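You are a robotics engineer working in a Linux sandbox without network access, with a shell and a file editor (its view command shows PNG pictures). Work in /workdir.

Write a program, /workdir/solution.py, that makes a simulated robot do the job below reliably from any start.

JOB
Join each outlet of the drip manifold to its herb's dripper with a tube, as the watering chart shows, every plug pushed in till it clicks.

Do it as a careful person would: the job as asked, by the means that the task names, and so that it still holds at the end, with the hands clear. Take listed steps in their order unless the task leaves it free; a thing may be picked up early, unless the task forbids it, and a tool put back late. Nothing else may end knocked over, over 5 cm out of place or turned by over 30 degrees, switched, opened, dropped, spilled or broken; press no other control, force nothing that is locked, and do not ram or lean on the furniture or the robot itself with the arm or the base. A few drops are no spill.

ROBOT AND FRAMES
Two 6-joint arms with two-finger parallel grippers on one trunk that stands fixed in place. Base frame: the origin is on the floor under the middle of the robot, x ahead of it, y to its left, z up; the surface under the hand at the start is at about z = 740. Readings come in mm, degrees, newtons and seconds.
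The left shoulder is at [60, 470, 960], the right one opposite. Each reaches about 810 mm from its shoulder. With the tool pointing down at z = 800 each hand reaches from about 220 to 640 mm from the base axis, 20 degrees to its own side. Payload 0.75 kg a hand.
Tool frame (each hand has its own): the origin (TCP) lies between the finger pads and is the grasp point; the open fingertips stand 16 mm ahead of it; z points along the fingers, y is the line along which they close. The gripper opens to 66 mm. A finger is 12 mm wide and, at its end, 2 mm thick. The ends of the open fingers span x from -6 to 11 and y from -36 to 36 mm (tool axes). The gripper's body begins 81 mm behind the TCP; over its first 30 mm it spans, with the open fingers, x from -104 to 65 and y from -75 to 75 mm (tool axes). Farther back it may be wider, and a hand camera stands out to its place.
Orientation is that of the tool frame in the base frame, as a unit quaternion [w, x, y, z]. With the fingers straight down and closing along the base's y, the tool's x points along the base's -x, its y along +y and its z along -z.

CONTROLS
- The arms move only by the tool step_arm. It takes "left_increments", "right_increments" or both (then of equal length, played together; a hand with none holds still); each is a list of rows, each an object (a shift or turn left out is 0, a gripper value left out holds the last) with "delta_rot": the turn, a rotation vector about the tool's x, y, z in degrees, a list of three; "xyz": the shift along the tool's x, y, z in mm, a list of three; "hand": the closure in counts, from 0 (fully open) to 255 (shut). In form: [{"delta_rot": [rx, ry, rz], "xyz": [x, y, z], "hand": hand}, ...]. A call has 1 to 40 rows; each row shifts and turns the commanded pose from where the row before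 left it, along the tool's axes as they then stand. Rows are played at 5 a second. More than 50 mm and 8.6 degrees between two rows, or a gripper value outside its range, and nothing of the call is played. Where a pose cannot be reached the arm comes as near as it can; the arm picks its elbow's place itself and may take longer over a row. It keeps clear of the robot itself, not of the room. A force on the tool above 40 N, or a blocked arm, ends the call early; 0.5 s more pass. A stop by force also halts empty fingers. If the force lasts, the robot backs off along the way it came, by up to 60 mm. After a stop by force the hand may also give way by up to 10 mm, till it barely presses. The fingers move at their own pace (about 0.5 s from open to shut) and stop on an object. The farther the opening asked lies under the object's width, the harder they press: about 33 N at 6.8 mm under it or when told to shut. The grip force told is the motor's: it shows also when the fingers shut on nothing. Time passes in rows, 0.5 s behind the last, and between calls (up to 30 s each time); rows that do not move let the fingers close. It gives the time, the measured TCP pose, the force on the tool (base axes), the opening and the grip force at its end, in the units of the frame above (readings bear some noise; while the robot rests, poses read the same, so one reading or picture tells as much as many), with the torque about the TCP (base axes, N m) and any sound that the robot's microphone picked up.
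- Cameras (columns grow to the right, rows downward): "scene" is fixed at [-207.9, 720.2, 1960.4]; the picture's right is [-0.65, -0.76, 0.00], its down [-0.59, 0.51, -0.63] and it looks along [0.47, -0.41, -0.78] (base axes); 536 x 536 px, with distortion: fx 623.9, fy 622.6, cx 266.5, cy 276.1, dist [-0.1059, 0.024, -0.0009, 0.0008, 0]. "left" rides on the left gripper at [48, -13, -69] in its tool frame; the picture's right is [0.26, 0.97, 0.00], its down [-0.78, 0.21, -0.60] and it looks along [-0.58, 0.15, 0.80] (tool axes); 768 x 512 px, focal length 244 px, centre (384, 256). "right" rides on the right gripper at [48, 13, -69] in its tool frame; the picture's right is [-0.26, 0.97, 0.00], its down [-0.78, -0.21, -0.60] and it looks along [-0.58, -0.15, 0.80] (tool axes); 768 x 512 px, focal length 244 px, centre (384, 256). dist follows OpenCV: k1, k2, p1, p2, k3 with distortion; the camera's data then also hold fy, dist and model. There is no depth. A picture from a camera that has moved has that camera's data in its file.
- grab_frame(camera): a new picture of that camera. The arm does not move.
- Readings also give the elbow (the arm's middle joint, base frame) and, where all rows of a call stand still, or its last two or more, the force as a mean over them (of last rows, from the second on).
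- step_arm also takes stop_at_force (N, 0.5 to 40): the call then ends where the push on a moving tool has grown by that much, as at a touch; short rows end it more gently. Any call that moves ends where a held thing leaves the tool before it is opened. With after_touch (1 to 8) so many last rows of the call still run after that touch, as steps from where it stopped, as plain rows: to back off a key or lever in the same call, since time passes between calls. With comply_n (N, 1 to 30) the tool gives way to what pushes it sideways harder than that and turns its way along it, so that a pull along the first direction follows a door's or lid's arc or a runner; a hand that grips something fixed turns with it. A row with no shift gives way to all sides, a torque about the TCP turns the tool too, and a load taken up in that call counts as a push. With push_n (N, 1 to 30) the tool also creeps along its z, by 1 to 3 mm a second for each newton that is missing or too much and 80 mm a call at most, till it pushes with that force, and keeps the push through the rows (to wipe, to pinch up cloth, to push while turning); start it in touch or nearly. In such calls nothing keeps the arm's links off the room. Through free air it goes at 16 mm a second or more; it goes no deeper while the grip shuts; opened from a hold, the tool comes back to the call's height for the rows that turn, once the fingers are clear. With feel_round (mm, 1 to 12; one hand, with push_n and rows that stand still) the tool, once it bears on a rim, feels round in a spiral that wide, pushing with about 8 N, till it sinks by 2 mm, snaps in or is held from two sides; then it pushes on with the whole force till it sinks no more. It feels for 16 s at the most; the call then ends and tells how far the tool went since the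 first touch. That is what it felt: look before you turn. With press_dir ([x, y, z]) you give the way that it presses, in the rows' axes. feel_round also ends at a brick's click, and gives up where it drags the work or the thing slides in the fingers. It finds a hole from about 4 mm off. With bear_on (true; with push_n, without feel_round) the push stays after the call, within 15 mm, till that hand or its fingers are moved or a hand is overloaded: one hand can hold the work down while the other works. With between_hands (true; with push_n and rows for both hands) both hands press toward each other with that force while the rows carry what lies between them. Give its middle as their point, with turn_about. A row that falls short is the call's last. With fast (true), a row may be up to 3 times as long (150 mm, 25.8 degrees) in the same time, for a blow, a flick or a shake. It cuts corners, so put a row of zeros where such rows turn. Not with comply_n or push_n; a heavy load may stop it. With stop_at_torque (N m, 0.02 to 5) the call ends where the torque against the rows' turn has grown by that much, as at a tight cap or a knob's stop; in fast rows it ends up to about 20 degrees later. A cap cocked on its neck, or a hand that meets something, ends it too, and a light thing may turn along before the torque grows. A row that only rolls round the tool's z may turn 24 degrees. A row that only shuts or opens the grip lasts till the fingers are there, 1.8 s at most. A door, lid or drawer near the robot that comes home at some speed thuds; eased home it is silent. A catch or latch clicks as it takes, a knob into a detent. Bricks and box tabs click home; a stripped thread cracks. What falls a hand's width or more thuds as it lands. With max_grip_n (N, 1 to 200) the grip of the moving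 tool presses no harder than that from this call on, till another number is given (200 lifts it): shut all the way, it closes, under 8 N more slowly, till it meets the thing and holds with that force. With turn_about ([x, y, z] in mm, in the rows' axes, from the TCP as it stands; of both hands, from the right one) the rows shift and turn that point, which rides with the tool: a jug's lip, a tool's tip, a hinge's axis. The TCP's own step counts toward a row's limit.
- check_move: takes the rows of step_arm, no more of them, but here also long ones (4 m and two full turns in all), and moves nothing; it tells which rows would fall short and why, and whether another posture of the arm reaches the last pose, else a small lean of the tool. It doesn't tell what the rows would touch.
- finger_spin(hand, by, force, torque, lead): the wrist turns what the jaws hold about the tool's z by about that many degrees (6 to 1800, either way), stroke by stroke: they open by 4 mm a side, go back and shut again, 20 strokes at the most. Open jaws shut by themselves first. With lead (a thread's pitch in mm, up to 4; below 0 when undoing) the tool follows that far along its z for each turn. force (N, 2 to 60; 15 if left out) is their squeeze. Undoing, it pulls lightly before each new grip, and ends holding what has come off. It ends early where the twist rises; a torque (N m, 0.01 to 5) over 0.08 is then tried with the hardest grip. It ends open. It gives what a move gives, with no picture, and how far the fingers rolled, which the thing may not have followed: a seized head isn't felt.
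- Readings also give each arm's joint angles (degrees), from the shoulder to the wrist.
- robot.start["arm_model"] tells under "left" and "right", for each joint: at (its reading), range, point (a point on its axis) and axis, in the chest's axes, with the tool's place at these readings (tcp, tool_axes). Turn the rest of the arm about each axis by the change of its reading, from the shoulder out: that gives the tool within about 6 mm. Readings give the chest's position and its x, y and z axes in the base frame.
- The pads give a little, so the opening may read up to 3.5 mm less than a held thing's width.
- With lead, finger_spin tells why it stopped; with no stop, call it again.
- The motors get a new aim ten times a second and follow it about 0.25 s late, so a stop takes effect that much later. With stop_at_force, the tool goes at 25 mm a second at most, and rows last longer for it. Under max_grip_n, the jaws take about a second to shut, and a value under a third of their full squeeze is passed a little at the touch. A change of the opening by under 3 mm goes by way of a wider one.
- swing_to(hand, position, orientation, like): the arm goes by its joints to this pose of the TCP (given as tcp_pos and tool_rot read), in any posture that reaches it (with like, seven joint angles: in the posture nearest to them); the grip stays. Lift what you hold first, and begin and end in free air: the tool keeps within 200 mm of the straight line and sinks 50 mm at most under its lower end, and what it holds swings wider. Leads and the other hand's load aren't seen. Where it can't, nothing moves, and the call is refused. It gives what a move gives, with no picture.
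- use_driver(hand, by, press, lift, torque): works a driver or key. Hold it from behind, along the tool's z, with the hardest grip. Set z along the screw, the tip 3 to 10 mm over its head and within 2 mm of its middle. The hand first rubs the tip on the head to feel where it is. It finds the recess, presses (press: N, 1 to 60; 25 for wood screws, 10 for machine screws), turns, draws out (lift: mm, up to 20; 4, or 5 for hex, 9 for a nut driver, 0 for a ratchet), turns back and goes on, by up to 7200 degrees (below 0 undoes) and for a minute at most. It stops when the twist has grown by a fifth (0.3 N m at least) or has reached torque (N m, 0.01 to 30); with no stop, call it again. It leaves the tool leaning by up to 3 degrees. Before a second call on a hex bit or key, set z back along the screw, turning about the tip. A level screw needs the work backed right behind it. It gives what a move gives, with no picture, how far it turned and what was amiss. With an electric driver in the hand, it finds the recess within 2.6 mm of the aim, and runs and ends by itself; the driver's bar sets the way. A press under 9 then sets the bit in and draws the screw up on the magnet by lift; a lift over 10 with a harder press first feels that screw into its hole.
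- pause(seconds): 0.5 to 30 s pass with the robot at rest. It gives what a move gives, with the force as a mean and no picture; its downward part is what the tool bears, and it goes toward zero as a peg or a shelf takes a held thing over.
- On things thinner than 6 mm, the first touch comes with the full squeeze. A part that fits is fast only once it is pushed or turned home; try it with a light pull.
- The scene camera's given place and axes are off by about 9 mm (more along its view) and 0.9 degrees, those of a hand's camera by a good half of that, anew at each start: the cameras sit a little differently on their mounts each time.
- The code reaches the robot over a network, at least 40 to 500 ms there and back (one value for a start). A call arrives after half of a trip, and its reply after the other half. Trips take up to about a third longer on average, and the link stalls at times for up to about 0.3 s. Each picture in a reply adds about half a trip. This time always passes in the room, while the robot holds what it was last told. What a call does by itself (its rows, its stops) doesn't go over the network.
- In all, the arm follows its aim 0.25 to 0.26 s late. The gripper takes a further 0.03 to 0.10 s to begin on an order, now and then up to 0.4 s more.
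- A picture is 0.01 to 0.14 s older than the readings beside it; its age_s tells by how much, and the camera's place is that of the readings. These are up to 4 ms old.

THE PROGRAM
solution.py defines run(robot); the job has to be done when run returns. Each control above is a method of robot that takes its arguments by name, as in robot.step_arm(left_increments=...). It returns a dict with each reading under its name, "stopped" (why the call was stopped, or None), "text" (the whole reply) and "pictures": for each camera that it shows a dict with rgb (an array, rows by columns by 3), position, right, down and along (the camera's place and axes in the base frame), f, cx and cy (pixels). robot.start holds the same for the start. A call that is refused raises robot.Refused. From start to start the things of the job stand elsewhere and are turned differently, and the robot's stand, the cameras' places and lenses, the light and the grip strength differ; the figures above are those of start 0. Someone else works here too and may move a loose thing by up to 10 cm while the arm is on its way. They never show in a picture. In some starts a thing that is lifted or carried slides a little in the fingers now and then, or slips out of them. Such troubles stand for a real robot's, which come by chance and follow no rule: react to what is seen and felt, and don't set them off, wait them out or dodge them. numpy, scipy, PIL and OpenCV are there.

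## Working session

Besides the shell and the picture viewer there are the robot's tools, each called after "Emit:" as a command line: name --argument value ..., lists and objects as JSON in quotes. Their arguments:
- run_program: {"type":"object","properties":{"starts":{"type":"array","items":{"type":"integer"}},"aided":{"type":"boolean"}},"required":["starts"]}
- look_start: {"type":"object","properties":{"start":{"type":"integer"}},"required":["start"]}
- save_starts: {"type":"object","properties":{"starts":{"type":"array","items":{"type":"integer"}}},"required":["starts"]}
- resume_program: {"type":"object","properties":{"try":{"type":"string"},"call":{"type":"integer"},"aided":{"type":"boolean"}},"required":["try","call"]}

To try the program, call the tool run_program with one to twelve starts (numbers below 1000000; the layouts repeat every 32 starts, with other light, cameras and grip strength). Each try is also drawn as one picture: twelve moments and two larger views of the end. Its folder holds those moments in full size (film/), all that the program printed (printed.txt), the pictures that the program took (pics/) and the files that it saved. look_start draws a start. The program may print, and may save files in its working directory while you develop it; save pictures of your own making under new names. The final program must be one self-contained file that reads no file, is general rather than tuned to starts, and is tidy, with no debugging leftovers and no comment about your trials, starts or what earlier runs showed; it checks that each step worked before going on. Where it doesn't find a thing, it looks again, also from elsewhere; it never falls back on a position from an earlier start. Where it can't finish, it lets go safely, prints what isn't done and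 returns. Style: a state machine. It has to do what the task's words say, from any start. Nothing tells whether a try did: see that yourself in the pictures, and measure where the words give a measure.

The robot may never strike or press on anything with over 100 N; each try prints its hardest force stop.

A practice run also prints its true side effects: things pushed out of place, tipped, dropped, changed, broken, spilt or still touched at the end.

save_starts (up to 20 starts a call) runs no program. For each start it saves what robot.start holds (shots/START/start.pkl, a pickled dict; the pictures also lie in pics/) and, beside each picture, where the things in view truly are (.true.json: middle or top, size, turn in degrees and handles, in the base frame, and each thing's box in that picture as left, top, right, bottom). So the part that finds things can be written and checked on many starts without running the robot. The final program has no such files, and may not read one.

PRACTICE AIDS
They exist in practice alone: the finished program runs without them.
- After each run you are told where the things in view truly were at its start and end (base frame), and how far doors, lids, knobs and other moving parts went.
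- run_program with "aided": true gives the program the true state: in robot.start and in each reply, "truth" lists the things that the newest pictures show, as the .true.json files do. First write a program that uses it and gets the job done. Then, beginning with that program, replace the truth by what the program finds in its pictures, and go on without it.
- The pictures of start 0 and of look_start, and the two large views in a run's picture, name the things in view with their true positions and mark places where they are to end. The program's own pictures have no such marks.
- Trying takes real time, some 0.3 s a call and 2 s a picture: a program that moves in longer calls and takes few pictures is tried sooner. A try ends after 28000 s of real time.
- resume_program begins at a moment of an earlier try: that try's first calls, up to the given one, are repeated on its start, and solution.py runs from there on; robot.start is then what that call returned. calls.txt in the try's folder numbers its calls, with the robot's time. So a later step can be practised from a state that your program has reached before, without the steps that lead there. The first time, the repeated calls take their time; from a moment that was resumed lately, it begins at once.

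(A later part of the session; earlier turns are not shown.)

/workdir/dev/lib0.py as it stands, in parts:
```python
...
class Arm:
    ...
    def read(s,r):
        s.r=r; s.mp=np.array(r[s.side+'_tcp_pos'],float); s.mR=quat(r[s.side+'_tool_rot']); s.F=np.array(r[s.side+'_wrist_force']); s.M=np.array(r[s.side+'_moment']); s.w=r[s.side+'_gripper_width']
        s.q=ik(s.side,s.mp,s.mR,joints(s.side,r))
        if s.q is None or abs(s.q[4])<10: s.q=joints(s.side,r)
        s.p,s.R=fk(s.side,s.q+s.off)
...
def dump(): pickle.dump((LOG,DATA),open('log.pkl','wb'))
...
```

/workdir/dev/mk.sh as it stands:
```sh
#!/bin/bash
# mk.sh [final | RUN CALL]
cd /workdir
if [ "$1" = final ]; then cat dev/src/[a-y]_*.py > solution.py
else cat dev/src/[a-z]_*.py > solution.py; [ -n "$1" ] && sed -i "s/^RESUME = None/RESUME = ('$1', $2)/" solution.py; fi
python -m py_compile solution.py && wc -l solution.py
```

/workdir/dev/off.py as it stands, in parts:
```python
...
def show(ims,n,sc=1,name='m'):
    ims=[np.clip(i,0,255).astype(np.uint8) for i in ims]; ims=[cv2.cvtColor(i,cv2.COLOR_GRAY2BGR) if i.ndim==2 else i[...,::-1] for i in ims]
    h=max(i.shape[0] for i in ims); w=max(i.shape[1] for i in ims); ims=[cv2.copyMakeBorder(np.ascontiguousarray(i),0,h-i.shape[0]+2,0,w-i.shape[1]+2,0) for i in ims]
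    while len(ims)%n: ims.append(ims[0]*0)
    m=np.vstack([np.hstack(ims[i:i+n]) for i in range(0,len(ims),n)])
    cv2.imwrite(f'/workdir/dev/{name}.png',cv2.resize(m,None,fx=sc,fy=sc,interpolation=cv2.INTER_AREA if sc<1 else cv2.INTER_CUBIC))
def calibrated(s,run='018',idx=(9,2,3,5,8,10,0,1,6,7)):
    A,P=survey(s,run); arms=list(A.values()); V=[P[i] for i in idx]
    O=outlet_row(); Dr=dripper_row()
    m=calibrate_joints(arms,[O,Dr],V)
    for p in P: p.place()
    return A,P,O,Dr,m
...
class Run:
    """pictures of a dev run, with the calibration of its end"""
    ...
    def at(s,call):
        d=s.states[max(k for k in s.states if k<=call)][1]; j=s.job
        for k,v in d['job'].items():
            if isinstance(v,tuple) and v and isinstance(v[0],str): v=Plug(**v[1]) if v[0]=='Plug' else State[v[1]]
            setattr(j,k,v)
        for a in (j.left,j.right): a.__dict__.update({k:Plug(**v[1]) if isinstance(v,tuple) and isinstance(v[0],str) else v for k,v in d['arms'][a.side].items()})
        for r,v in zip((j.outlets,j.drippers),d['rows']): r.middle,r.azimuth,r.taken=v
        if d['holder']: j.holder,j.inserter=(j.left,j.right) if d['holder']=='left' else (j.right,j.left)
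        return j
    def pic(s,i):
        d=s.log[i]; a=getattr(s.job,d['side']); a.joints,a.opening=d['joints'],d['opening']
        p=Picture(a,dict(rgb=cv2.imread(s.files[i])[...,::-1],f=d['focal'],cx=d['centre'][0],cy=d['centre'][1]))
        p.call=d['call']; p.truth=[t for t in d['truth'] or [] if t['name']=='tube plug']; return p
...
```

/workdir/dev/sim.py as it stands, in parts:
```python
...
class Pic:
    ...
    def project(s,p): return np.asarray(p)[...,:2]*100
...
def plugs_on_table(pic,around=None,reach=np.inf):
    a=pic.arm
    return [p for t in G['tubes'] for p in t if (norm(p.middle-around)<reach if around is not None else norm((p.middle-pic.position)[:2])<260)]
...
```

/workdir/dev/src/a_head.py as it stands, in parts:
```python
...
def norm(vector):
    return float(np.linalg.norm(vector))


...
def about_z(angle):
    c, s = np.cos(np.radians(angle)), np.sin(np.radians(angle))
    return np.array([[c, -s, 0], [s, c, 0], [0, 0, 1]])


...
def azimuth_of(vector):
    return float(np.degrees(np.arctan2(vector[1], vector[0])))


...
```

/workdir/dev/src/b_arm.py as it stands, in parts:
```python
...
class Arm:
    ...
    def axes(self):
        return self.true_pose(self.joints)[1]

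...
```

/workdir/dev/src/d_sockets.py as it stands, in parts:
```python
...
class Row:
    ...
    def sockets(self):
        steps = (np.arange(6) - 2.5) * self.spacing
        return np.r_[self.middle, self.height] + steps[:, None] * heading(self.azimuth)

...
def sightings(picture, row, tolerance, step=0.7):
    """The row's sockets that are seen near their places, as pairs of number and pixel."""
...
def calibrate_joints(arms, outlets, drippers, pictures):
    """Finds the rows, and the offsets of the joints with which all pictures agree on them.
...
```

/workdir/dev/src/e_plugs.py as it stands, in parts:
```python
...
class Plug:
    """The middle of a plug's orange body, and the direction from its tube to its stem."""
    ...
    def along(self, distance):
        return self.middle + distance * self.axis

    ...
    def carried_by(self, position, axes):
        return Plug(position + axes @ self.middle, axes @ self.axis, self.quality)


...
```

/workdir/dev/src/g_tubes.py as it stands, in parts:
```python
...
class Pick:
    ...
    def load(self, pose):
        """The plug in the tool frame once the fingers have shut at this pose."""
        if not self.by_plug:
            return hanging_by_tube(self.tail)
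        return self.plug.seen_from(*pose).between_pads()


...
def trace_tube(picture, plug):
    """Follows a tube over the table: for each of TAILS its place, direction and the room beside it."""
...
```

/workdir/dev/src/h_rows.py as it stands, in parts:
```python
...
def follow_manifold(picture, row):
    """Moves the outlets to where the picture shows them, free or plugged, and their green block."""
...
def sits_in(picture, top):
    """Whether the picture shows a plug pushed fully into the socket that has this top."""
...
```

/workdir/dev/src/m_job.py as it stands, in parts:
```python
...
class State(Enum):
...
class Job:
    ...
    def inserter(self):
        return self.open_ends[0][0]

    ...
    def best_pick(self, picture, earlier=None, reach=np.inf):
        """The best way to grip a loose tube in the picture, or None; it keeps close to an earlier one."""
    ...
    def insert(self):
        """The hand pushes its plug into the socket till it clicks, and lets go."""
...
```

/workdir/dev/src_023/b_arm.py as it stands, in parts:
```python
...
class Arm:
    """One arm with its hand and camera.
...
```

```bash
cd /workdir/dev; cat src/m_job.py
```

```text
# --------------------------------------------------------------------------------------- job

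MOST_SETBACKS, MOST_REPEATS, MOST_CHECKS = 20, 3, 3
DRIPPER_ORDER = (3, 4, 5, 2, 1, 0)
SOCKET_LOOKS = ((0, 0, 0), (-60, 0, 25), (10, 25, 20), (10, -25, 20))
PLUG_LOOKS = ((0, 0, 35), (0, 45, 65), (0, -45, 85), (-30, 0, -15))
HANGINGS = ((75, 0), (60, -20), (90, 15), (45, -35))


class State(Enum):
    SURVEY = auto()
    CHOOSE = auto()
    FETCH = auto()
    PRESENT = auto()
    TAKE = auto()
    SWAP = auto()
    CARRY = auto()
    INSERT = auto()
    RECOVER = auto()
    LET_GO = auto()
    CHECK = auto()
    DONE = auto()


class Job:
    """The state machine. Each state's method does its step, checks it and gives the next state.

    links gives the dripper of each outlet, and outlet is the one that is being worked on.
    setbacks counts what has gone wrong with it, repeats what has since the last step ahead.
    """

    def __init__(self, robot):
        self.robot = robot
        self.arms = self.left, self.right = Arm(robot, "left"), Arm(robot, "right")
        self.left.partner, self.right.partner = self.right, self.left
        self.rows = self.outlets, self.drippers = outlet_row(), dripper_row()
        self.links, self.chart_stand = {}, None
        self.outlet, self.hanging = None, None
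        self.setbacks = self.repeats = self.checks = 0
        self.abandoned, self.failed_picks = set(), []

    def run(self, state=State.SURVEY):
        while state is not State.DONE:
            state = self.advance(state)
        self.report()

    def advance(self, state):
        try:
            return getattr(self, state.name.lower())()
        except (Setback, self.robot.Refused) as setback:
            print(f"{state.name}: {setback}")
            self.setbacks += 1
            self.repeats += 1
            if self.setbacks > MOST_SETBACKS + 3:
                return State.DONE
            return State.LET_GO if self.setbacks >= MOST_SETBACKS or isinstance(setback, Tangle) else State.RECOVER

    def report(self):
        if not self.links:
            print("Not done: the chart and the sockets were not made out, so no tube is plugged in.")
        for outlet, dripper in sorted(self.links.items()):
            if outlet not in self.outlets.taken or dripper not in self.drippers.taken:
                print(f"Not done: outlet {outlet + 1} is not joined to its dripper.")

    # ---- where the work on the present tube stands

    @property
    def open_ends(self):
        """Hand, row and number for each of the tube's sockets that is still to be plugged, in order."""
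        dripper = self.links[self.outlet]
        ends = (self.right if dripper >= 3 else self.left, self.drippers, dripper), (self.left, self.outlets, self.outlet)
        return [(arm, row, number) for arm, row, number in ends if number not in row.taken]

    @property
    def half_done(self):
        return len(self.open_ends) == 1

    @property
    def inserter(self):
        return self.open_ends[0][0]

    @property
    def loaded(self):
        return [arm for arm in self.arms if arm.holds]

    def socket_for(self, arm):
        """The next socket that this hand plugs; None if it only has to hold the tube."""
        return next(((row, number) for owner, row, number in self.open_ends if owner is arm), None)

    def suits(self, arm, load, by_plug):
        """Whether the hand can do its share with this hold."""
        if self.socket_for(arm) is None:
            return not by_plug and load.middle[0] - PAD_MIDDLE < LONGEST_GOOD_TAIL
        return by_plug and approach(arm, load, *self.socket_for(arm)) is not None

    def is_ready(self, arm):
        return arm.holds and self.suits(arm, arm.load, arm.by_plug)

    def inserting_azimuth(self):
        arm, row, number = self.open_ends[0]
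        if not self.is_ready(arm):
            raise Setback(f"the plug does not get to its {row.name} as it sits in the {arm.side} hand")
        return approach(arm, arm.load, row, number)

    def next_step(self):
        """The step that follows from what is plugged in and what the hands hold."""
        if not self.links:
            return State.SURVEY
        if self.outlet is None or not self.open_ends:
            return State.CHOOSE
        if not self.loaded:
            return State.FETCH
        if self.half_done:
            return State.CARRY if self.is_ready(self.inserter) else State.PRESENT
        if len(self.loaded) == 1:
            return State.PRESENT
        return State.CARRY if all(map(self.is_ready, self.arms)) else State.SWAP

    def require_hold(self, *arms):
        for arm in arms:
            if not arm.holds:
                raise Setback(f"the {'plug' if arm.by_plug else 'tube'} has slipped from the {arm.side} hand")

    # ---- the states, each with its helpers

    def survey(self):
        """Calibrates the hands on the sockets, and reads the chart and the labels."""
        shift = variant(VIEW_SHIFTS, self.setbacks)
        pictures, labels = {arm: [] for arm in self.arms}, []
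        for arm in self.arms:
            arm.offsets, arm.tool_shift = np.zeros(6), np.zeros(3)
        play({arm: [{"hand": 0}] for arm in self.arms})
        for index in range(2):
            travel({arm: view_pose(TABLE_VIEWS[arm.side][index], shift) for arm in self.arms})
            for arm in self.arms:
                pictures[arm].append(arm.look())
        for arm in (self.right, self.left):
            calibrate_colours(arm, pictures[arm])
            for view in ROW_VIEWS[arm.side]:
                arm.move(arm.eased(*view_pose(view, shift)))
                pictures[arm].append(arm.look())
            arm.move(arm.eased(*view_pose(LABEL_VIEWS[arm.side], shift)))
            labels.append(arm.look())
            if arm is self.right:
                arm.move(arm.eased(*view_pose(CHART_VIEW, shift)))
                chart = arm.look()
            park(arm)
            calibrate_mount(arm, pictures[arm] + labels[-1:])
        calibrate_joints(self.arms, *self.rows, pictures[self.right] + pictures[self.left])
        for picture in labels + [chart]:
            picture.place()
        self.chart_stand = find_chart(chart)
        self.links = match_labels(chart_words(chart, self.chart_stand), labels, self.drippers)
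        return State.CHOOSE

    def choose(self):
        """Picks the next link. Each hand works outward from the middle, so no tube is in its way."""
        outlet_of = {dripper: outlet for outlet, dripper in self.links.items()}
        for dripper in DRIPPER_ORDER:
            self.outlet = outlet_of[dripper]
            if self.open_ends and self.outlet not in self.abandoned:
                self.setbacks = self.repeats = 0
                return self.next_step()
        self.outlet = None
        return State.CHECK if self.checks < MOST_CHECKS else State.DONE

    def drawback(self, arm, pick):
        """What speaks against a pick beyond its own cost: extra steps, failures there, the wrong tube."""
        suited = self.suits(arm, pick.load(pick.pose(0)), pick.by_plug)
        failures = sum(norm(pick.point - point) < 20 for point in self.failed_picks)
        if not self.half_done:
            return 2 * (not suited) + 2.5 * failures + max(pick.point[0] - 400, 0) / 400
        away = norm(pick.plug.middle[:2] - self.drippers.sockets()[self.links[self.outlet], :2])
        if away > 330 or pick.by_plug != (arm is self.inserter):
            return np.inf
        return 3 * (not suited) + 2.5 * failures + abs(pick.plug.middle[1] - self.outlets.middle[1]) / 25

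    def best_pick(self, picture, earlier=None, reach=np.inf):
        """The best way to grip a loose tube in the picture, or None; it keeps close to an earlier one."""
        obstacles = Obstacles(self.rows, self.chart_stand)
        seated = [picture.project(row.sockets()[n] + SEAT_HEIGHT * UP) for row in self.rows for n in row.taken]
        picks = [pick for plug in plugs_on_table(picture, earlier and earlier.plug.middle, reach)
                 if obstacles.clearance(plug.middle[None]) > 3
                 and all(norm(picture.project(plug.middle) - pixel) > 12 for pixel in seated)
                 for pick in ways_to_pick(picture, plug)]
        for pick in picks:
            pick.cost += self.drawback(picture.arm, pick)
            if earlier:
                pick.cost += norm(pick.point - earlier.point) / 20 + norm(turn_of(pick.axes.T @ earlier.axes)) / 20
        return next((pick for pick in sorted(picks, key=lambda pick: pick.cost)
                     if pick.cost < np.inf and can_pick(picture.arm, pick, obstacles)), None)

    def search(self):
        """The hand that has found a loose tube, and its way to grip it. It grows less choosy with each look."""
        helper = self.inserter.partner
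        places = [(helper, TABLE_VIEWS), (helper, MIDDLE_VIEWS), (self.inserter, TABLE_VIEWS), (self.inserter, MIDDLE_VIEWS)]
        if self.half_done:
            places = [(self.inserter, MIDDLE_VIEWS), (helper, MIDDLE_VIEWS)]
        found = []
        for looks, (arm, view) in enumerate((arm, view) for arm, views in places for view in views[arm.side]):
            park(arm.partner)
            arm.open_to(FULL_OPENING)
            arm.move(arm.eased(*view_pose(view, variant(VIEW_SHIFTS, self.repeats))))
            pick = self.best_pick(arm.look())
            found = sorted(found + [(arm, pick)] * bool(pick), key=lambda entry: entry[1].cost)
            if found and found[0][1].cost < 1 + 3 * min(looks, 1) + looks:
                break
        if not found:
            raise Setback("no tube is found that can be gripped")
        return found[0]

    def fetch(self):
        """A hand grips a tube, by a plug or a little behind it, and lifts it."""
        arm, pick = self.search()
        park(arm.partner)
        for gap, reach in ((90, 60), (30, 12)):
            if gap > 50 or pick.tail < LONGEST_GOOD_TAIL:
                arm.move(pick.viewing_pose(gap))
                picture = arm.look()
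                closer = self.best_pick(picture, pick, reach)
                if closer is None and is_gone(picture, pick.plug):
                    raise Setback("the tube is not where it was")
                pick = closer or pick
        self.failed_picks.append(pick.point)
        shut_on(arm, pick)
        if not arm.holds:
            raise Setback("the fingers have not shut on one tube")
        lift = [pick.pose(40), arm.eased(*shifted(pick.pose(0), [-20, 0, 150 if self.half_done else 200]))]
        if not self.half_done:
            lift.append(inward_pose(arm, (330, pick.point[1], 1170), 25, 10 if pick.by_plug else 30))
        arm.move(*lift, step=30)
        self.require_hold(arm)
        self.failed_picks.pop()
        self.repeats = 0
        if pick.by_plug:
            arm.load = plug_in_hand(arm.look(), arm.load)
        return self.next_step()

    def present(self):
        """The hand that has the tube holds the next plug where the other hand can take over.

        That is the plug at the far end, or the near one once the far one is plugged in.
        """
        giver = self.loaded[0]
        if self.half_done:
            outlet, dripper = self.outlets.sockets()[self.outlet], self.drippers.sockets()[self.links[self.outlet]]
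            place = np.array([outlet[0] - 80, min(0.65 * dripper[1] + 0.35 * outlet[1], 190), 905])
            pitch = min(giver.load.pitch, TUBE_PITCH) - variant((0, 12, -8, 20), self.repeats)
            pose = first_with_room(giver, (upright(giver.load, place + [0, giver.sign * aside, 0], azimuth, pitch)
                                           for aside in (0, 30, 60) for azimuth in -giver.sign * NEAR_AZIMUTHS))
            giver.move(giver.eased(*shifted(pose, 90 * UP)), pose, step=25)
            self.hanging = Plug(giver.load.carried_by(*pose).middle, -UP)
        else:
            azimuth, change = variant(HANGINGS, self.repeats)
            pitch, drop = (20, 250) if giver.by_plug else (np.interp(giver.load.middle[0], (70, 110), (40, 20)), 220)
            pose = inward_pose(giver, (325, 65 * giver.sign, 1195), azimuth, pitch + change)
            giver.move(pose, step=30)
            self.hanging = Plug(pose[0] + 66 * heading(-giver.sign * azimuth) - drop * UP, -UP)
        self.require_hold(giver)
        return State.TAKE

    def hanging_plug(self, arm, azimuths):
        """The presented plug as the free hand finds it; the one right under the other hand is not meant."""
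        giver = arm.partner
        top = np.inf if self.half_done else giver.position[2] - max(100, 0.8 * giver.load.middle[0] + 30)
        for shift in PLUG_LOOKS:
            arm.move(pose_facing(arm, self.hanging.middle + about_z(azimuths[0]) @ shift, azimuths, 110))
            self.require_hold(giver)
            picture = arm.look()
            plugs = [plug for plug in plugs_in_air(picture, self.hanging, 70 if self.half_done else 140)
                     if 860 < plug.middle[2] < top]
            sights = [plug.middle - picture.position for plug in plugs if plug.quality > 0.6]
            if not self.half_done and any(angle_between(*pair) > 6 for pair in combinations(sights, 2)):
                raise Tangle("two tubes hang from the hand")
            if plugs:
                return plugs[0]
        raise Setback("no hanging plug is found")

    def take(self):
        """The free hand grips the presented plug, which it has seen from two sides, or the tube above it."""
        giver = self.loaded[0]
        arm = giver.partner
        azimuths = -arm.sign * (NEAR_AZIMUTHS if self.half_done else FAR_AZIMUTHS)
        if self.half_done and giver.by_plug:
            take_tube(arm, giver.load.carried_by(*giver.pose), azimuths)
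        else:
            sides = azimuths[0] + arm.sign * np.array([15, 5, -5] if self.half_done else [40, 30, -40])
            arm.open_to(FULL_OPENING)
            plug = self.hanging_plug(arm, sides)
            arm.move(pose_facing(arm, plug.middle, sides, 60), step=25)
            side_view = sight_still_plug(arm, Plug(plug.middle, unit(2 * plug.axis - UP)), 80)
            if self.socket_for(arm):
                grips = [grip for grip in map(plug_grip, GRIP_PITCHES) if self.suits(arm, grip, True)]
                take_plug(arm, side_view, grips, azimuths)
            else:
                arm.move(pose_facing(arm, side_view[1].middle, azimuths, 40), step=25)
                take_tube(arm, merged([side_view, sight_plug(arm, side_view[1], 30)]), azimuths)
        if not self.is_ready(arm):
            arm.load = None
            raise Setback("the plug sits badly between the fingers")
        if self.half_done:
            giver.open_to(36)
            park(giver)
        else:
            arm.move(arm.eased(*shifted(arm.pose, [0, 60 * arm.sign, 0])), step=25)
        self.repeats = 0
        return self.next_step()

    def way_to_socket(self):
        """Places from the front of the table to near the next socket, round the tubes that are plugged in."""
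        arm, row, number = self.open_ends[0]
        top, front = row.sockets()[number], self.outlets.middle[0] - 75
        if row is self.outlets:
            return [np.array([front, top[1], 905]), top + 90 * UP - 30 * heading(row.azimuth + 90)]
        near = top + 75 * UP - 45 * heading(row.azimuth + 90 - arm.sign * row.slants[0])
        taken = [each.sockets()[n][1] for each in self.rows for n in each.taken]
        aside = arm.sign * max(arm.sign * y + 60 for y in taken + [top[1] - 20 * arm.sign])
        return [np.array([front, aside, 950]), np.array([near[0], aside, 925]), near]

    def lead_through(self, places, azimuth, pitch):
        """The inserter takes its plug through these places; a hand that holds the other end comes along."""
        arm, escort, legs = self.inserter, self.inserter.partner, []
        for place in places:
            pose = arm.eased(*upright(arm.load, place, azimuth, pitch))
            legs.append({arm: pose, escort: escort_pose(escort, pose)} if escort.holds else {arm: pose})
        if escort.holds and escort.position[2] < arm.position[2]:
            legs.insert(0, side_by_side(arm, escort))
        travel(*legs, step=25)

    def swap(self):
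        """A hand whose hold does not suit lets go, so that its end hangs from the other hand."""
        if self.inserter.position[0] > self.outlets.middle[0]:
            self.lead_through(self.way_to_socket()[::-1], azimuth_of(self.inserter.axes[:, 2]), 45)
        other, keeper = sorted(self.arms, key=lambda arm: (self.is_ready(arm), arm is not self.inserter))
        travel(side_by_side(keeper, other), side_by_side(other, keeper), step=25)
        self.require_hold(keeper)
        other.open_to(TAKING_OPENING)
        park(other)
        return State.PRESENT

    def carry(self):
        """The plug is brought to where the camera has a good view of its socket."""
        arm, row, _ = self.open_ends[0]
        azimuth, way = self.inserting_azimuth(), self.way_to_socket()
        if self.half_done:
            park(arm.partner)
        if norm((arm.position - way[-1])[:2]) < 80 and arm.position[2] < way[-1][2] + 50:
            way = way[-1:]
        way[-1] = way[-1] + about_z(azimuth) @ variant(SOCKET_LOOKS, self.repeats)
        carriers = self.loaded
        self.lead_through(way, azimuth, 38 if row is self.outlets else min(arm.load.pitch, 55))
        self.require_hold(*carriers)
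        return State.INSERT

    def insert(self):
        """The hand pushes its plug into the socket till it clicks, and lets go."""
        arm, row, number = self.open_ends[0]
        pictures, top = [arm.look()], row.sockets()[number]
        arm.load = plug_in_hand(pictures[0], arm.load)
        if row is self.outlets:
            follow_manifold(pictures[0], row)
            if norm(row.sockets()[number] - top) > 25:
                raise Setback("the manifold has been moved")
        top, azimuth = row.sockets()[number], self.inserting_azimuth()
        arm.move(arm.eased(*pose_over(arm, top - 10 * heading(azimuth), azimuth, 28, min(arm.load.pitch, 55))), step=15)
        pictures.append(arm.look())
        self.require_hold(arm)
        arm.load = plug_in_hand(pictures[-1], arm.load)
        azimuth = self.inserting_azimuth()
        push_home(arm, socket_top(pictures, row, top, 10), azimuth)
        row.taken.add(number)
        self.repeats = 0
        arm.open_to(row.finger_room)
        clear = shifted(arm.pose, 12 * UP - 40 * heading(azimuth))
        arm.move(arm.eased(*clear), step=10)
        arm.move(arm.eased(*shifted(clear, 40 * UP - 60 * heading(azimuth))))
        return self.next_step()

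    def park_empty_hands(self):
        for arm in self.arms:
            if not arm.holds:
                arm.open_to(max(arm.opening, 27))
                park(arm)

    def recover(self):
        """Hands without a hold get out of the way. A step that keeps failing is begun with a new grip."""
        self.left.rest(1)
        self.park_empty_hands()
        state = self.next_step()
        if self.repeats <= MOST_REPEATS:
            return state
        self.repeats = 0
        if state is State.CARRY:
            return State.PRESENT if self.half_done else State.SWAP
        return State.LET_GO

    def lay_down(self, arm):
        """Lays a free tube out on the hand's own side, or the end of a plugged one before the manifold."""
        if self.half_done:
            x, y = self.outlets.middle[0] - 100, self.outlets.middle[1] + 40 * arm.sign
            way = [((x, y, 940), 60, 20), ((x, y, 815), 80, 0)]
        else:
            y = self.drippers.middle[1] + 320 * arm.sign
            way = [((330, y, 1150), 25, 30), ((520, y, 980), 15, 25), ((335, y, 805), 15, 0)]
        arm.move(*(inward_pose(arm, *stop) for stop in way), step=25)

    def let_go(self):
        """Lays down what the hands hold, to begin this tube anew or to leave it undone."""
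        try:
            self.park_empty_hands()
            if len(self.loaded) == 2:
                self.swap()
            for arm in self.loaded:
                self.lay_down(arm)
        finally:
            for arm in self.loaded:
                arm.open_to(30)
        self.park_empty_hands()
        if self.setbacks >= MOST_SETBACKS:
            if self.outlet is None:
                return State.DONE
            self.abandoned.add(self.outlet)
            self.outlet = None
        return self.next_step()

    def check(self):
        """Looks whether a socket has come free again, and leaves the hands clear."""
        self.checks += 1
        x, y = self.outlets.middle
        pictures = []
        for arm in self.arms:
            park(arm.partner)
            arm.open_to(FULL_OPENING)
            arm.move(inward_pose(arm, (x - 115, y + 70 * arm.sign, 950), 20, 30))
            pictures.append(arm.look())
        park(self.right)
        freed = [(row, number) for row in self.rows for picture in pictures
                 for number, _ in sightings(picture, row, 5)
                 if number in row.taken and not any(sits_in(each, row.sockets()[number]) for each in pictures)]
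        for row, number in freed:
            row.taken.discard(number)
        return State.CHOOSE if freed else State.DONE


def run(robot):
    Job(robot).run()
```

```bash
cd /workdir/dev; cat > src/z_dev.py <<'EOF'


# ---- development wrapper (not part of the final program)
import pickle, traceback, sys, time as _time
np.set_printoptions(precision=1, suppress=True, linewidth=200)
RESUME = None
STOP_CALL, STOP_SETBACKS = 800, 7
_OUT = open('out.txt', 'w'); _LOG = []; _N = [0, 0, 0.0]; _T0 = _time.time()
def say(*a): _OUT.write(' '.join(map(str, a)) + '\n'); _OUT.flush()
_print = print
def print(*a): _print(f'[{_N[0]}]', *a); say('!!', *a)
class _Proxy:
    def __init__(s, r): s.r, s.start, s.Refused, s.truth = r, r.start, r.Refused, None
    def __getattr__(s, n):
        f = getattr(s.r, n)
        def g(**k):
            r = f(**k); _N[0] += 1
            if n == 'grab_frame':
                _N[1] += 1; s.truth = r.get('truth')
            else:
                _N[2] = r['time']; t = f'{_N[0]} t={r["time"]:.0f}'
                for side in ('left', 'right'):
                    if side + '_increments' in k:
                        t += f" {side[0]}{len(k[side + '_increments'])} {np.array(r[side + '_tcp_pos']).round().astype(int)} F={np.array(r[side + '_wrist_force']).round().astype(int)} w={r[side + '_gripper_width']}"
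                extra = [l for l in r['text'].split('\n') if not l.startswith(('time', 'left_', 'right_', 'chest', 'left joints', 'right joints'))]
                say(t, *extra)
                if r.get('heard') and 'snap' not in str(r['heard']): _print(f"[{_N[0]}] heard", r.get('heard'))
            return r
        return g
def _plain(v):
    if isinstance(v, Plug): return ('Plug', v.__dict__)
    return v
def _rich(v):
    return Plug(**v[1]) if isinstance(v, tuple) and v and isinstance(v[0], str) else v
def _state(job):
    d = {k: v for k, v in job.__dict__.items() if k not in ('robot', 'advance', 'left', 'right', 'arms', 'rows', 'outlets', 'drippers')}
    return dict(job={k: _plain(v) for k, v in d.items()}, arms={a.side: {k: _plain(v) for k, v in a.__dict__.items() if k not in ('robot', 'partner')} for a in job.arms},
                rows=[(r.middle, r.azimuth, set(r.taken)) for r in job.rows])
def _restore(job, d):
    for k, v in d['job'].items(): setattr(job, k, _rich(v))
    for a in job.arms: a.__dict__.update({k: _rich(v) for k, v in d['arms'][a.side].items()})
    for r, v in zip(job.rows, d['rows']): r.middle, r.azimuth, r.taken = v
def _spy(name, fmt, owner=None):
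    f = getattr(owner, name) if owner else globals()[name]
    def g(*a, **k):
        r = f(*a, **k)
        try: say('   ', name, fmt(r, *a, **k))
        except Exception as e: say('    spy failed', name, repr(e))
        return r
    if owner: setattr(owner, name, g)
    else: globals()[name] = g
_pl = lambda p: f'{p.middle} {np.round(p.axis * 100).astype(int)} q={p.quality:.2f}'
_spy('plugs_in_air', lambda r, *a: '; '.join(map(_pl, r)) + ' exp ' + _pl(a[1]))
_spy('merged', lambda r, *a: _pl(r))
_spy('plug_in_hand', lambda r, *a: ' exp '.join(f'{r.middle} pitch {r.pitch:.0f} q={r.quality:.2f}' for r in (r, a[1])))
_TOP = []
_spy('socket_top', lambda r, *a: _TOP.insert(0, r) or f'{r} moved {r - a[2]}')
_spy('follow_manifold', lambda r, *a: f'{a[1].middle} {a[1].azimuth:.1f}')
_spy('plugs_on_table', lambda r, *a: '; '.join(map(_pl, r)))
_spy('best_pick', lambda r, *a: f'{_pl(r.plug)} -> {r.point} tail {r.tail} open {r.opening} cost {r.cost:.1f} z {np.round(r.axes[:, 2] * 100)}' if r else 'none', Job)
_spy('calibrate_joints', lambda r, *a: ' '.join(str(x.offsets) for x in a[0]) + ' ' + ' '.join(f'{x.middle} {x.azimuth:.0f}' for x in a[1:3]))
_spy('adjust', lambda r, *a: f'n={len(r)} med={np.median(r):.2f} p80={np.percentile(r, 80):.2f}')
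_spy('match_labels', lambda r, *a: r)
_spy('settle', lambda r, *a, **k: a[0].position - a[1], Arm)
def _tip(a): return (a.load.carried_by(*a.pose).along(STEM_TIP) - _TOP[0]) @ about_z(azimuth_of(a.axes[:, 2]))
_spy('set_stem_on', lambda r, *a: f'{r} {_tip(a[0])} clicked {a[0].clicked}')
_spy('sightings', lambda r, *a: f'{a[1].name} {[n for n, _ in r]}')
_spy('sits_in', lambda r, *a: f'{a[1]} {r}')
def run(robot):
    rb = _Proxy(robot); job = Job(rb); state = State.SURVEY; states = {}
    look = Arm.look
    def look2(s):
        p = look(s); say(f'{_N[0]} PIC {_N[1] - 1} {s.side}', *[(*map(int, t['centre']), t['tilt']) for t in rb.truth or [] if t['name'] == 'tube plug' and t['centre'][2] > 845])
        _LOG.append(dict(call=_N[0], side=s.side, joints=p.joints, opening=p.opening, focal=p.focal, centre=p.centre, truth=rb.truth)); return p
    Arm.look = look2
    real_play = play
    def play2(rows, **k):
        a = next(iter(rows))
        if 'push_n' not in k: return real_play(rows, **k)
        t0 = _tip(a); r = real_play(rows, **k)
        say('    PUSH', a.side[0], 'd' if _TOP[0][2] > 805 else 'o', k['push_n'], 'snap' if 'snap' in str(r.get('heard')) else '----', 'before', t0, 'after', _tip(a), a.load.middle, round(a.load.pitch), 'az', round(azimuth_of(a.axes[:, 2]))); return r
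    globals()['play'] = play2
    if RESUME:
        name, d = pickle.load(open(f'/workdir/runs/{RESUME[0]}/log.pkl', 'rb'))[1][RESUME[1]]
        _restore(job, d); state = State[name]; _N[0] = RESUME[1]
    advance = job.advance
    def advance2(state):
        if _N[0] > STOP_CALL or job.setbacks > STOP_SETBACKS: _print('dev stop'); return State.DONE
        states[_N[0]] = (state.name, pickle.loads(pickle.dumps(_state(job))))
        say(f'== {state.name} call {_N[0]} outlet {job.outlet} real {_time.time() - _T0:.0f}'); return advance(state)
    job.advance = advance2
    try:
        job.run(state)
    except Exception:
        say(traceback.format_exc()); _print(traceback.format_exc()[-600:])
    states[10 ** 6] = ('DONE', _state(job))
    _print('taken', sorted(job.outlets.taken), sorted(job.drippers.taken), f'calls {_N[0]} pics {_N[1]} t {_N[2]:.0f} real {_time.time() - _T0:.0f}')
    pickle.dump((_LOG, states), open('log.pkl', 'wb'))
EOF
python - <<'EOF'
s=open('/workdir/dev/off.py').read()
s=s.replace("""            setattr(j,k,v)
""","""            if k in ('links','chart_stand','outlet','hanging','setbacks','repeats','checks','abandoned','failed_picks'): setattr(j,k,v)
""").replace("""        if d['holder']: j.holder,j.inserter=(j.left,j.right) if d['holder']=='left' else (j.right,j.left)
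""","").replace("m=calibrate_joints(arms,[O,Dr],V)","m=calibrate_joints(arms,O,Dr,V)")
open('/workdir/dev/off.py','w').write(s)
EOF
./mk.sh; ls /workdir/runs | tr '\n' ' '; grep -n "^==" /workdir/runs/023_start3/out.txt | head -20; python -c "
exec(open('off.py').read())
r=Run('023_start3'); print(r.states[10**6][1]['job'].keys(), r.states[10**6][1]['arms']['left'].keys())"
```

```text
2049 solution.py
002_start1 004_start0 005_start0 006_start0 007_start0 008_start0 009_start0 010_start0 011_start0 012_start0 013_start0 014_start0 015_start0 015_start1 015_start2 016_start0 017_start0 018_start0 018_start1 018_start10 018_start11 018_start2 018_start3 018_start4 018_start5 018_start6 018_start7 018_start8 018_start9 019_start0 019_start3 020_start0 020_start3 021_start0 021_start3 022_start0 022_start3 022_start4 022_start5 023_start0 023_start1 023_start10 023_start11 023_start12 023_start2 023_start3 023_start5 023_start6 023_start7 023_start8 023_start9 024_start0 024_start12 024_start3 024_start7 024_start9 025_start7 025_start9 026_start7 027_start7 028_start0 1:== SURVEY call 0 outlet None real 0
31:== CHOOSE call 27 outlet None real 102
32:== FETCH call 27 outlet 5 real 102
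56:== PRESENT call 40 outlet 5 real 150
58:== TAKE call 41 outlet 5 real 161
85:== CARRY call 55 outlet 5 real 214
87:== INSERT call 56 outlet 5 real 225
102:== PRESENT call 65 outlet 5 real 275
104:== TAKE call 66 outlet 5 real 287
133:== CARRY call 82 outlet 5 real 364
136:== INSERT call 84 outlet 5 real 387
155:== RECOVER call 96 outlet 5 real 436
158:== CARRY call 98 outlet 5 real 443
160:== INSERT call 99 outlet 5 real 447
182:== CHOOSE call 114 outlet 5 real 541
183:== FETCH call 114 outlet 2 real 541
205:== PRESENT call 127 outlet 2 real 583
207:== TAKE call 128 outlet 2 real 596
235:== CARRY call 143 outlet 2 real 672
237:== INSERT call 144 outlet 2 real 686
dict_keys(['links', 'chart_stand', 'outlet', 'hanging', 'setbacks', 'repeats', 'checks', 'abandoned']) dict_keys(['side', 'sign', 'shoulder', 'offsets', 'tool_shift', 'colour_gains', 'load', 'by_plug', 'joints', 'opening', 'aim', 'told_mount', 'mount'])
```

```bash
cd /workdir/dev; cat > t5.py <<'EOF'
exec(open('off.py').read())
ims=[]
for name in sys.argv[1:]:
    r=Run('023_start'+name)
    calls=sorted(k for k,v in r.states.items() if v[0]=='FETCH')
    for c in calls:
        j=r.at(c)
        i=next((i for i,d in enumerate(r.log) if d['call']>c),None)
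        if i is None: continue
        p=r.pic(i); t=time.time()
        if j.half_done: continue
        plugs=plugs_on_table(p); pk=j.best_pick(p); dt=time.time()-t
        tr=[np.array(x['centre']) for x in p.truth]
        errs=[round(min([norm((q.middle-x)[:2]) for x in tr],default=99),1) for q in plugs]
        print(name,c,i,p.arm.side,'ins',j.inserter.side,'plugs',len(plugs),errs,[round(q.quality,2) for q in plugs],'pick',pk and (pk.point.round(),pk.tail,pk.opening,round(pk.cost,1)),f'{dt:.1f}s')
        im=np.ascontiguousarray(p.rgb.copy())
        for q in plugs:
            pts,_,room=trace_tube(p,q)
            for x,ro in zip(p.project(pts),room): cv2.circle(im,tuple(np.round(x).astype(int).tolist()),1,(0,255,0) if ro>=14 else (255,255,0) if ro>=8 else (255,0,0),-1)
        if pk: cv2.circle(im,tuple(np.round(p.project(pk.point)).astype(int).tolist()),7,(0,0,255),2)
        ims.append(im[40:400,120:650][::-1,::-1])
show(ims[:12],3,1)
EOF
python t5.py 0 1 2 5 6 7
```

```text
0 27 13 left ins right plugs 4 [11.5, 11.5, 12.0, 17.8] [np.float32(0.81), np.float32(0.86), np.float32(0.86), np.float32(0.24)] pick (array([365., 416., 747.]), np.float64(4.0), np.float64(30.0), np.float32(0.6)) 0.5s
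0 97 32 left ins right plugs 2 [12.4, 15.8] [np.float32(0.89), np.float32(0.83)] pick (array([544., 505., 747.]), np.float64(4.0), np.float64(30.0), np.float64(1.2)) 0.3s
0 167 51 left ins right plugs 1 [11.9] [np.float32(0.89)] pick (array([488., 306., 747.]), np.float64(4.0), np.float64(30.0), np.float64(4.3)) 0.1s
1 27 13 left ins right plugs 6 [1.9, 1.9, 4.8, 3.3, 3.5, 3.9] [np.float32(0.78), np.float32(0.64), np.float32(0.67), np.float32(0.67), np.float32(0.69), np.float32(0.75)] pick (array([387., 305., 747.]), np.float64(4.0), np.float64(30.0), np.float32(2.8)) 0.6s
1 99 33 left ins right plugs 4 [4.5, 3.1, 3.2, 3.6] [np.float32(0.69), np.float32(0.75), np.float32(0.67), np.float32(0.78)] pick (array([431., 438., 743.]), np.float64(56.0), np.float64(24.0), np.float64(3.1)) 0.4s
1 220 60 left ins right plugs 2 [4.5, 3.8] [np.float32(0.67), np.float32(0.81)] pick (array([496., 508., 743.]), np.float64(92.0), np.float64(24.0), np.float64(4.6)) 0.2s
1 291 80 left ins right plugs 5 [21.5, 3.5, 2.9, 2.6, 0.9] [np.float32(0.78), np.float32(0.56), np.float32(0.61), np.float32(0.89), np.float32(0.64)] pick (array([298., 342., 747.]), np.float64(4.0), np.float64(23.0), np.float64(3.1)) 0.4s
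2 27 13 left ins right plugs 6 [4.6, 5.1, 3.9, 3.2, 4.5, 5.1] [np.float32(0.92), np.float32(0.89), np.float32(0.86), np.float32(0.81), np.float32(0.74), np.float32(0.47)] pick (array([334., 429., 747.]), np.float64(4.0), np.float64(30.0), np.float32(0.3)) 0.7s
2 102 33 left ins right plugs 4 [4.0, 3.2, 5.1, 4.3] [np.float32(0.86), np.float32(0.81), np.float32(0.89), np.float32(0.8)] pick (array([425., 381., 747.]), np.float64(4.0), np.float64(30.0), np.float64(0.6)) 0.4s
2 181 55 left ins right plugs 2 [4.3, 4.9] [np.float32(0.89), np.float32(0.89)] pick (array([543., 403., 747.]), np.float64(4.0), np.float64(30.0), np.float64(1.0)) 0.4s
2 260 76 right ins left plugs 7 [201.9, 1.6, 213.7, 1.4, 1.3, 2.2, 20.0] [np.float32(1.0), np.float32(0.81), np.float32(0.94), np.float32(0.83), np.float32(0.92), np.float32(0.94), np.float32(0.26)] pick (array([ 358., -350.,  743.]), np.float64(56.0), np.float64(24.0), np.float64(0.0)) 0.7s
2 328 95 right ins left plugs 5 [0.8, 0.1, 0.7, 1.2, 20.8] [np.float32(0.86), np.float32(0.83), np.float32(0.86), np.float32(0.89), np.float32(0.33)] pick (array([ 432., -123.,  743.]), np.float64(56.0), np.float64(24.0), np.float64(0.6)) 0.6s
2 415 120 right ins left plugs 9 [2.1, 24.5, 5.4, 23.2, 2.5, 2.8, 74.3, 74.0, 68.1] [np.float32(0.64), np.float32(0.78), np.float32(0.5), np.float32(0.64), np.float32(0.92), np.float32(0.64), np.float32(0.58), np.float32(0.56), np.float32(0.56)] pick (array([ 375., -184.,  743.]), np.float64(56.0), np.float64(24.0), np.float64(1.4)) 1.2s
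2 480 139 right ins left plugs 3 [0.4, 1.5, 20.7] [np.float32(0.94), np.float32(0.81), np.float32(0.19)] pick (array([ 361., -178.,  743.]), np.float64(56.0), np.float64(24.0), np.float64(0.2)) 0.3s
2 498 142 right ins left plugs 7 [2.2, 1.8, 23.6, 20.8, 56.9, 71.4, 57.6] [np.float32(0.75), np.float32(0.5), np.float32(0.58), np.float32(0.64), np.float32(0.5), np.float32(0.58), np.float32(0.53)] pick (array([ 363., -180.,  743.]), np.float64(56.0), np.float64(24.0), np.float64(1.0)) 0.7s
2 502 142 right ins left plugs 7 [2.2, 1.8, 23.6, 20.8, 56.9, 71.4, 57.6] [np.float32(0.75), np.float32(0.5), np.float32(0.58), np.float32(0.64), np.float32(0.5), np.float32(0.58), np.float32(0.53)] pick (array([ 363., -180.,  743.]), np.float64(56.0), np.float64(24.0), np.float64(1.0)) 0.7s
2 518 145 right ins left plugs 5 [1.0, 34.6, 25.6, 26.9, 26.9] [np.float32(0.78), np.float32(0.75), np.float32(0.72), np.float32(0.78), np.float32(0.81)] pick (array([ 364., -182.,  743.]), np.float64(56.0), np.float64(24.0), np.float64(0.9)) 0.5s
2 534 148 right ins left plugs 8 [1.2, 22.5, 1.6, 25.7, 24.1, 78.1, 68.6, 74.6] [np.float32(0.72), np.float32(0.64), np.float32(0.64), np.float32(0.53), np.float32(0.56), np.float32(0.47), np.float32(0.61), np.float32(0.63)] pick (array([ 359., -181.,  743.]), np.float64(56.0), np.float64(24.0), np.float64(1.1)) 0.8s
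5 27 13 left ins right plugs 6 [5.0, 5.0, 4.9, 5.8, 6.5, 4.6] [np.float32(1.0), np.float32(0.81), np.float32(0.86), np.float32(0.94), np.float32(0.97), np.float32(0.75)] pick (array([297., 511., 747.]), np.float64(4.0), np.float64(30.0), np.float32(0.0)) 0.7s
5 130 38 left ins right plugs 4 [5.2, 5.1, 6.0, 6.5] [np.float32(0.78), np.float32(0.78), np.float32(0.89), np.float32(0.56)] pick (array([323., 419., 747.]), np.float64(4.0), np.float64(30.0), np.float32(0.9)) 0.4s
5 216 59 left ins right plugs 2 [7.1, 7.1] [np.float32(0.94), np.float32(0.89)] pick (array([405., 500., 747.]), np.float64(4.0), np.float64(30.0), np.float64(0.2)) 0.4s
5 296 80 right ins left plugs 7 [104.4, 129.0, 8.6, 8.7, 7.2, 7.3, 21.6] [np.float32(0.97), np.float32(0.92), np.float32(0.89), np.float32(0.92), np.float32(0.94), np.float32(0.94), np.float32(0.5)] pick (array([ 396., -263.,  743.]), np.float64(56.0), np.float64(24.0), np.float64(0.1)) 0.7s
5 363 99 right ins left plugs 5 [7.8, 7.8, 6.6, 6.6, 21.3] [np.float32(0.94), np.float32(0.94), np.float32(0.92), np.float32(0.94), np.float32(0.67)] pick (array([ 464., -194.,  743.]), np.float64(56.0), np.float64(24.0), np.float64(0.4)) 0.5s
5 434 119 right ins left plugs 3 [6.4, 6.7, 23.0] [np.float32(0.94), np.float32(0.94), np.float32(0.58)] pick (array([443., -11., 743.]), np.float64(52.0), np.float64(24.0), np.float64(3.5)) 0.4s
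5 446 122 right ins left plugs 4 [6.0, 5.9, 51.0, 55.6] [np.float32(0.72), np.float32(0.81), np.float32(0.64), np.float32(0.56)] pick (array([418., -52., 747.]), np.float64(4.0), np.float64(30.0), np.float64(4.4)) 0.5s
5 450 122 right ins left plugs 4 [6.0, 5.9, 51.0, 55.6] [np.float32(0.72), np.float32(0.81), np.float32(0.64), np.float32(0.56)] pick (array([418., -52., 747.]), np.float64(4.0), np.float64(30.0), np.float64(4.4)) 0.5s
5 466 127 right ins left plugs 4 [6.2, 5.6, 27.4, 27.5] [np.float32(0.89), np.float32(0.86), np.float32(0.69), np.float32(0.81)] pick (array([419., -51., 747.]), np.float64(4.0), np.float64(30.0), np.float64(4.2)) 0.3s
5 482 132 right ins left plugs 6 [6.5, 6.5, 27.3, 61.6, 60.6, 72.5] [np.float32(0.86), np.float32(0.81), np.float32(0.67), np.float32(0.62), np.float32(0.53), np.float32(0.61)] pick (array([418., -51., 747.]), np.float64(4.0), np.float64(30.0), np.float64(4.4)) 0.6s
6 27 13 left ins right plugs 7 [5.2, 5.9, 5.9, 5.3, 6.7, 5.9, 161.6] [np.float32(1.0), np.float32(1.0), np.float32(0.92), np.float32(0.92), np.float32(0.78), np.float32(0.69), np.float32(0.5)] pick (array([358., 390., 747.]), np.float64(4.0), np.float64(30.0), np.float32(0.0)) 0.9s
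6 147 48 left ins right plugs 4 [5.8, 6.1, 6.9, 6.9] [np.float32(0.94), np.float32(1.0), np.float32(0.81), np.float32(0.61)] pick (array([431., 335., 747.]), np.float64(4.0), np.float64(25.0), np.float64(2.8)) 0.6s
7 27 13 left ins right plugs 8 [8.6, 8.6, 8.4, 8.1, 8.4, 8.0, 263.7, 225.3] [np.float32(0.94), np.float32(0.92), np.float32(0.89), np.float32(0.72), np.float32(0.83), np.float32(0.81), np.float32(0.48), np.float32(0.25)] pick (array([316., 471., 747.]), np.float64(4.0), np.float64(30.0), np.float32(0.2)) 0.8s
```

View /workdir/dev/m.png

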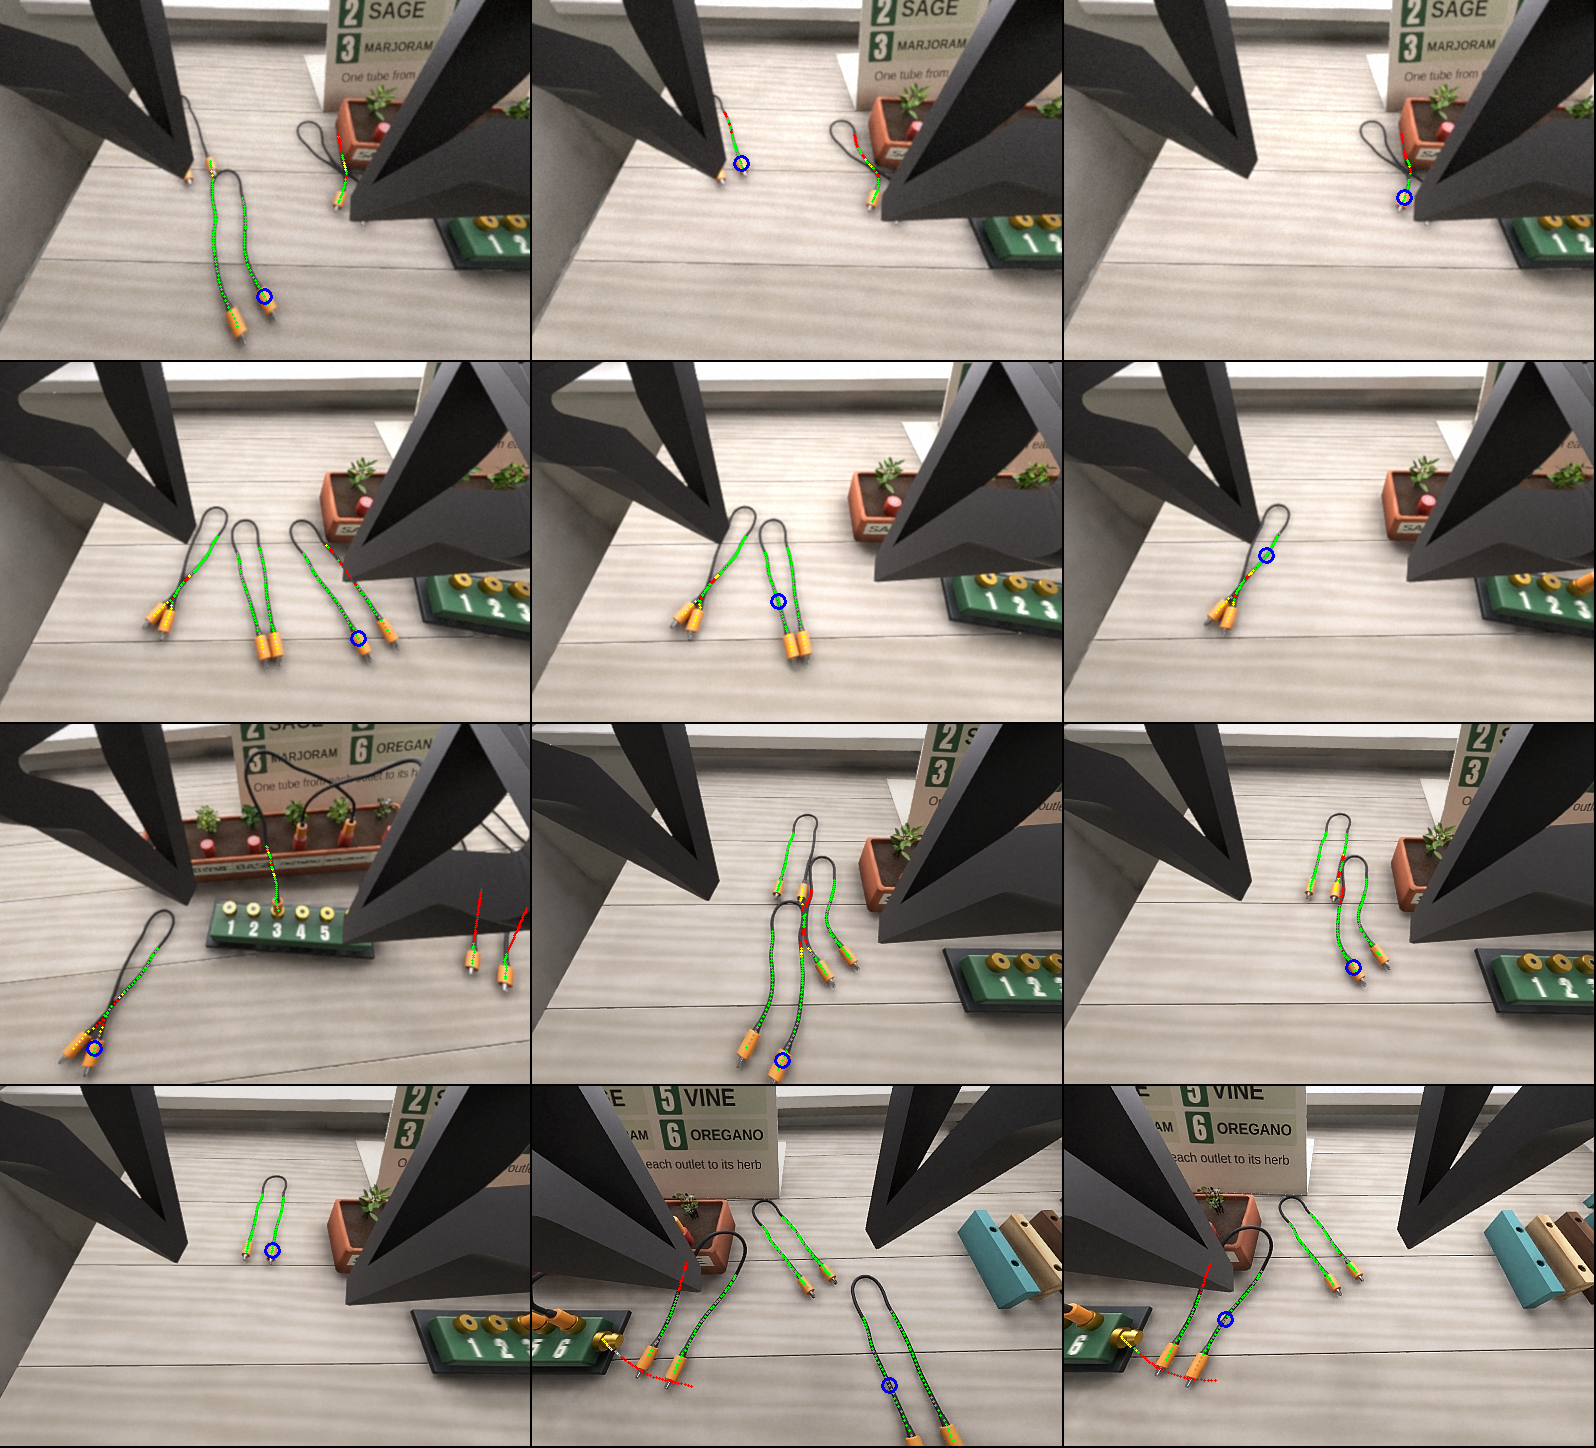

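```bash
cd /workdir/dev; cat > t6.py <<'EOF'
exec(open('off.py').read())
r=Run('023_start3'); print([(k,v[0]) for k,v in r.states.items()][-6:], len(r.log))
j=r.at(10**6)
P=[r.pic(i) for i in range(len(r.log)-2,len(r.log))]
for p in P:
    for row in j.rows: print(p.arm.side,row.name,[n for n,_ in sightings(p,row,5)],[int(sits_in(p,t)) for t in row.sockets()])
show([p.rgb[::-1,::-1] for p in P],2,1)
for name in '0 1 2 3 5 6 7 8 9 10 11 12'.split():
    r=Run('023_start'+name); out=[]
    for c in sorted(k for k,v in r.states.items() if v[0]=='INSERT'):
        j=r.at(c); i=next((i for i,d in enumerate(r.log) if d['call']>c),None)
        if i is None or not j.half_done: continue
        p=r.pic(i); m=j.outlets.middle.copy()
        try: follow_manifold(p,j.outlets); out.append(f'{norm(j.outlets.middle-m):.0f}')
        except Setback as e: out.append(f'FAIL{i}')
    print(name,out)
EOF
python t6.py
```

```text
[(503, 'PRESENT'), (504, 'TAKE'), (520, 'CARRY'), (521, 'INSERT'), (536, 'CHECK'), (1000000, 'DONE')] 145
right outlet [] [1, 0, 1, 0, 1, 0]
right dripper [] [0, 0, 0, 1, 1, 0]
right outlet [] [0, 0, 0, 0, 0, 0]
right dripper [] [0, 0, 1, 1, 0, 0]
0 ['0', '0']
1 ['0', '0', '0', '0']
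2 ['4', '0', '0', '4', '0']
3 ['4', '0', '0', '0', '0', '0', '0', '0']
5 ['0', '3', '3', '0', '4', '7', '8', '4']
6 ['0', '0']
7 ['0', '0', '0', '0']
8 ['0', '0', '0', '0']
9 ['5', '0', '5', '0', '0', '0', '0']
10 ['0', '0', '0', '4', '7']
11 ['5', '0']
12 ['0', '0']
```

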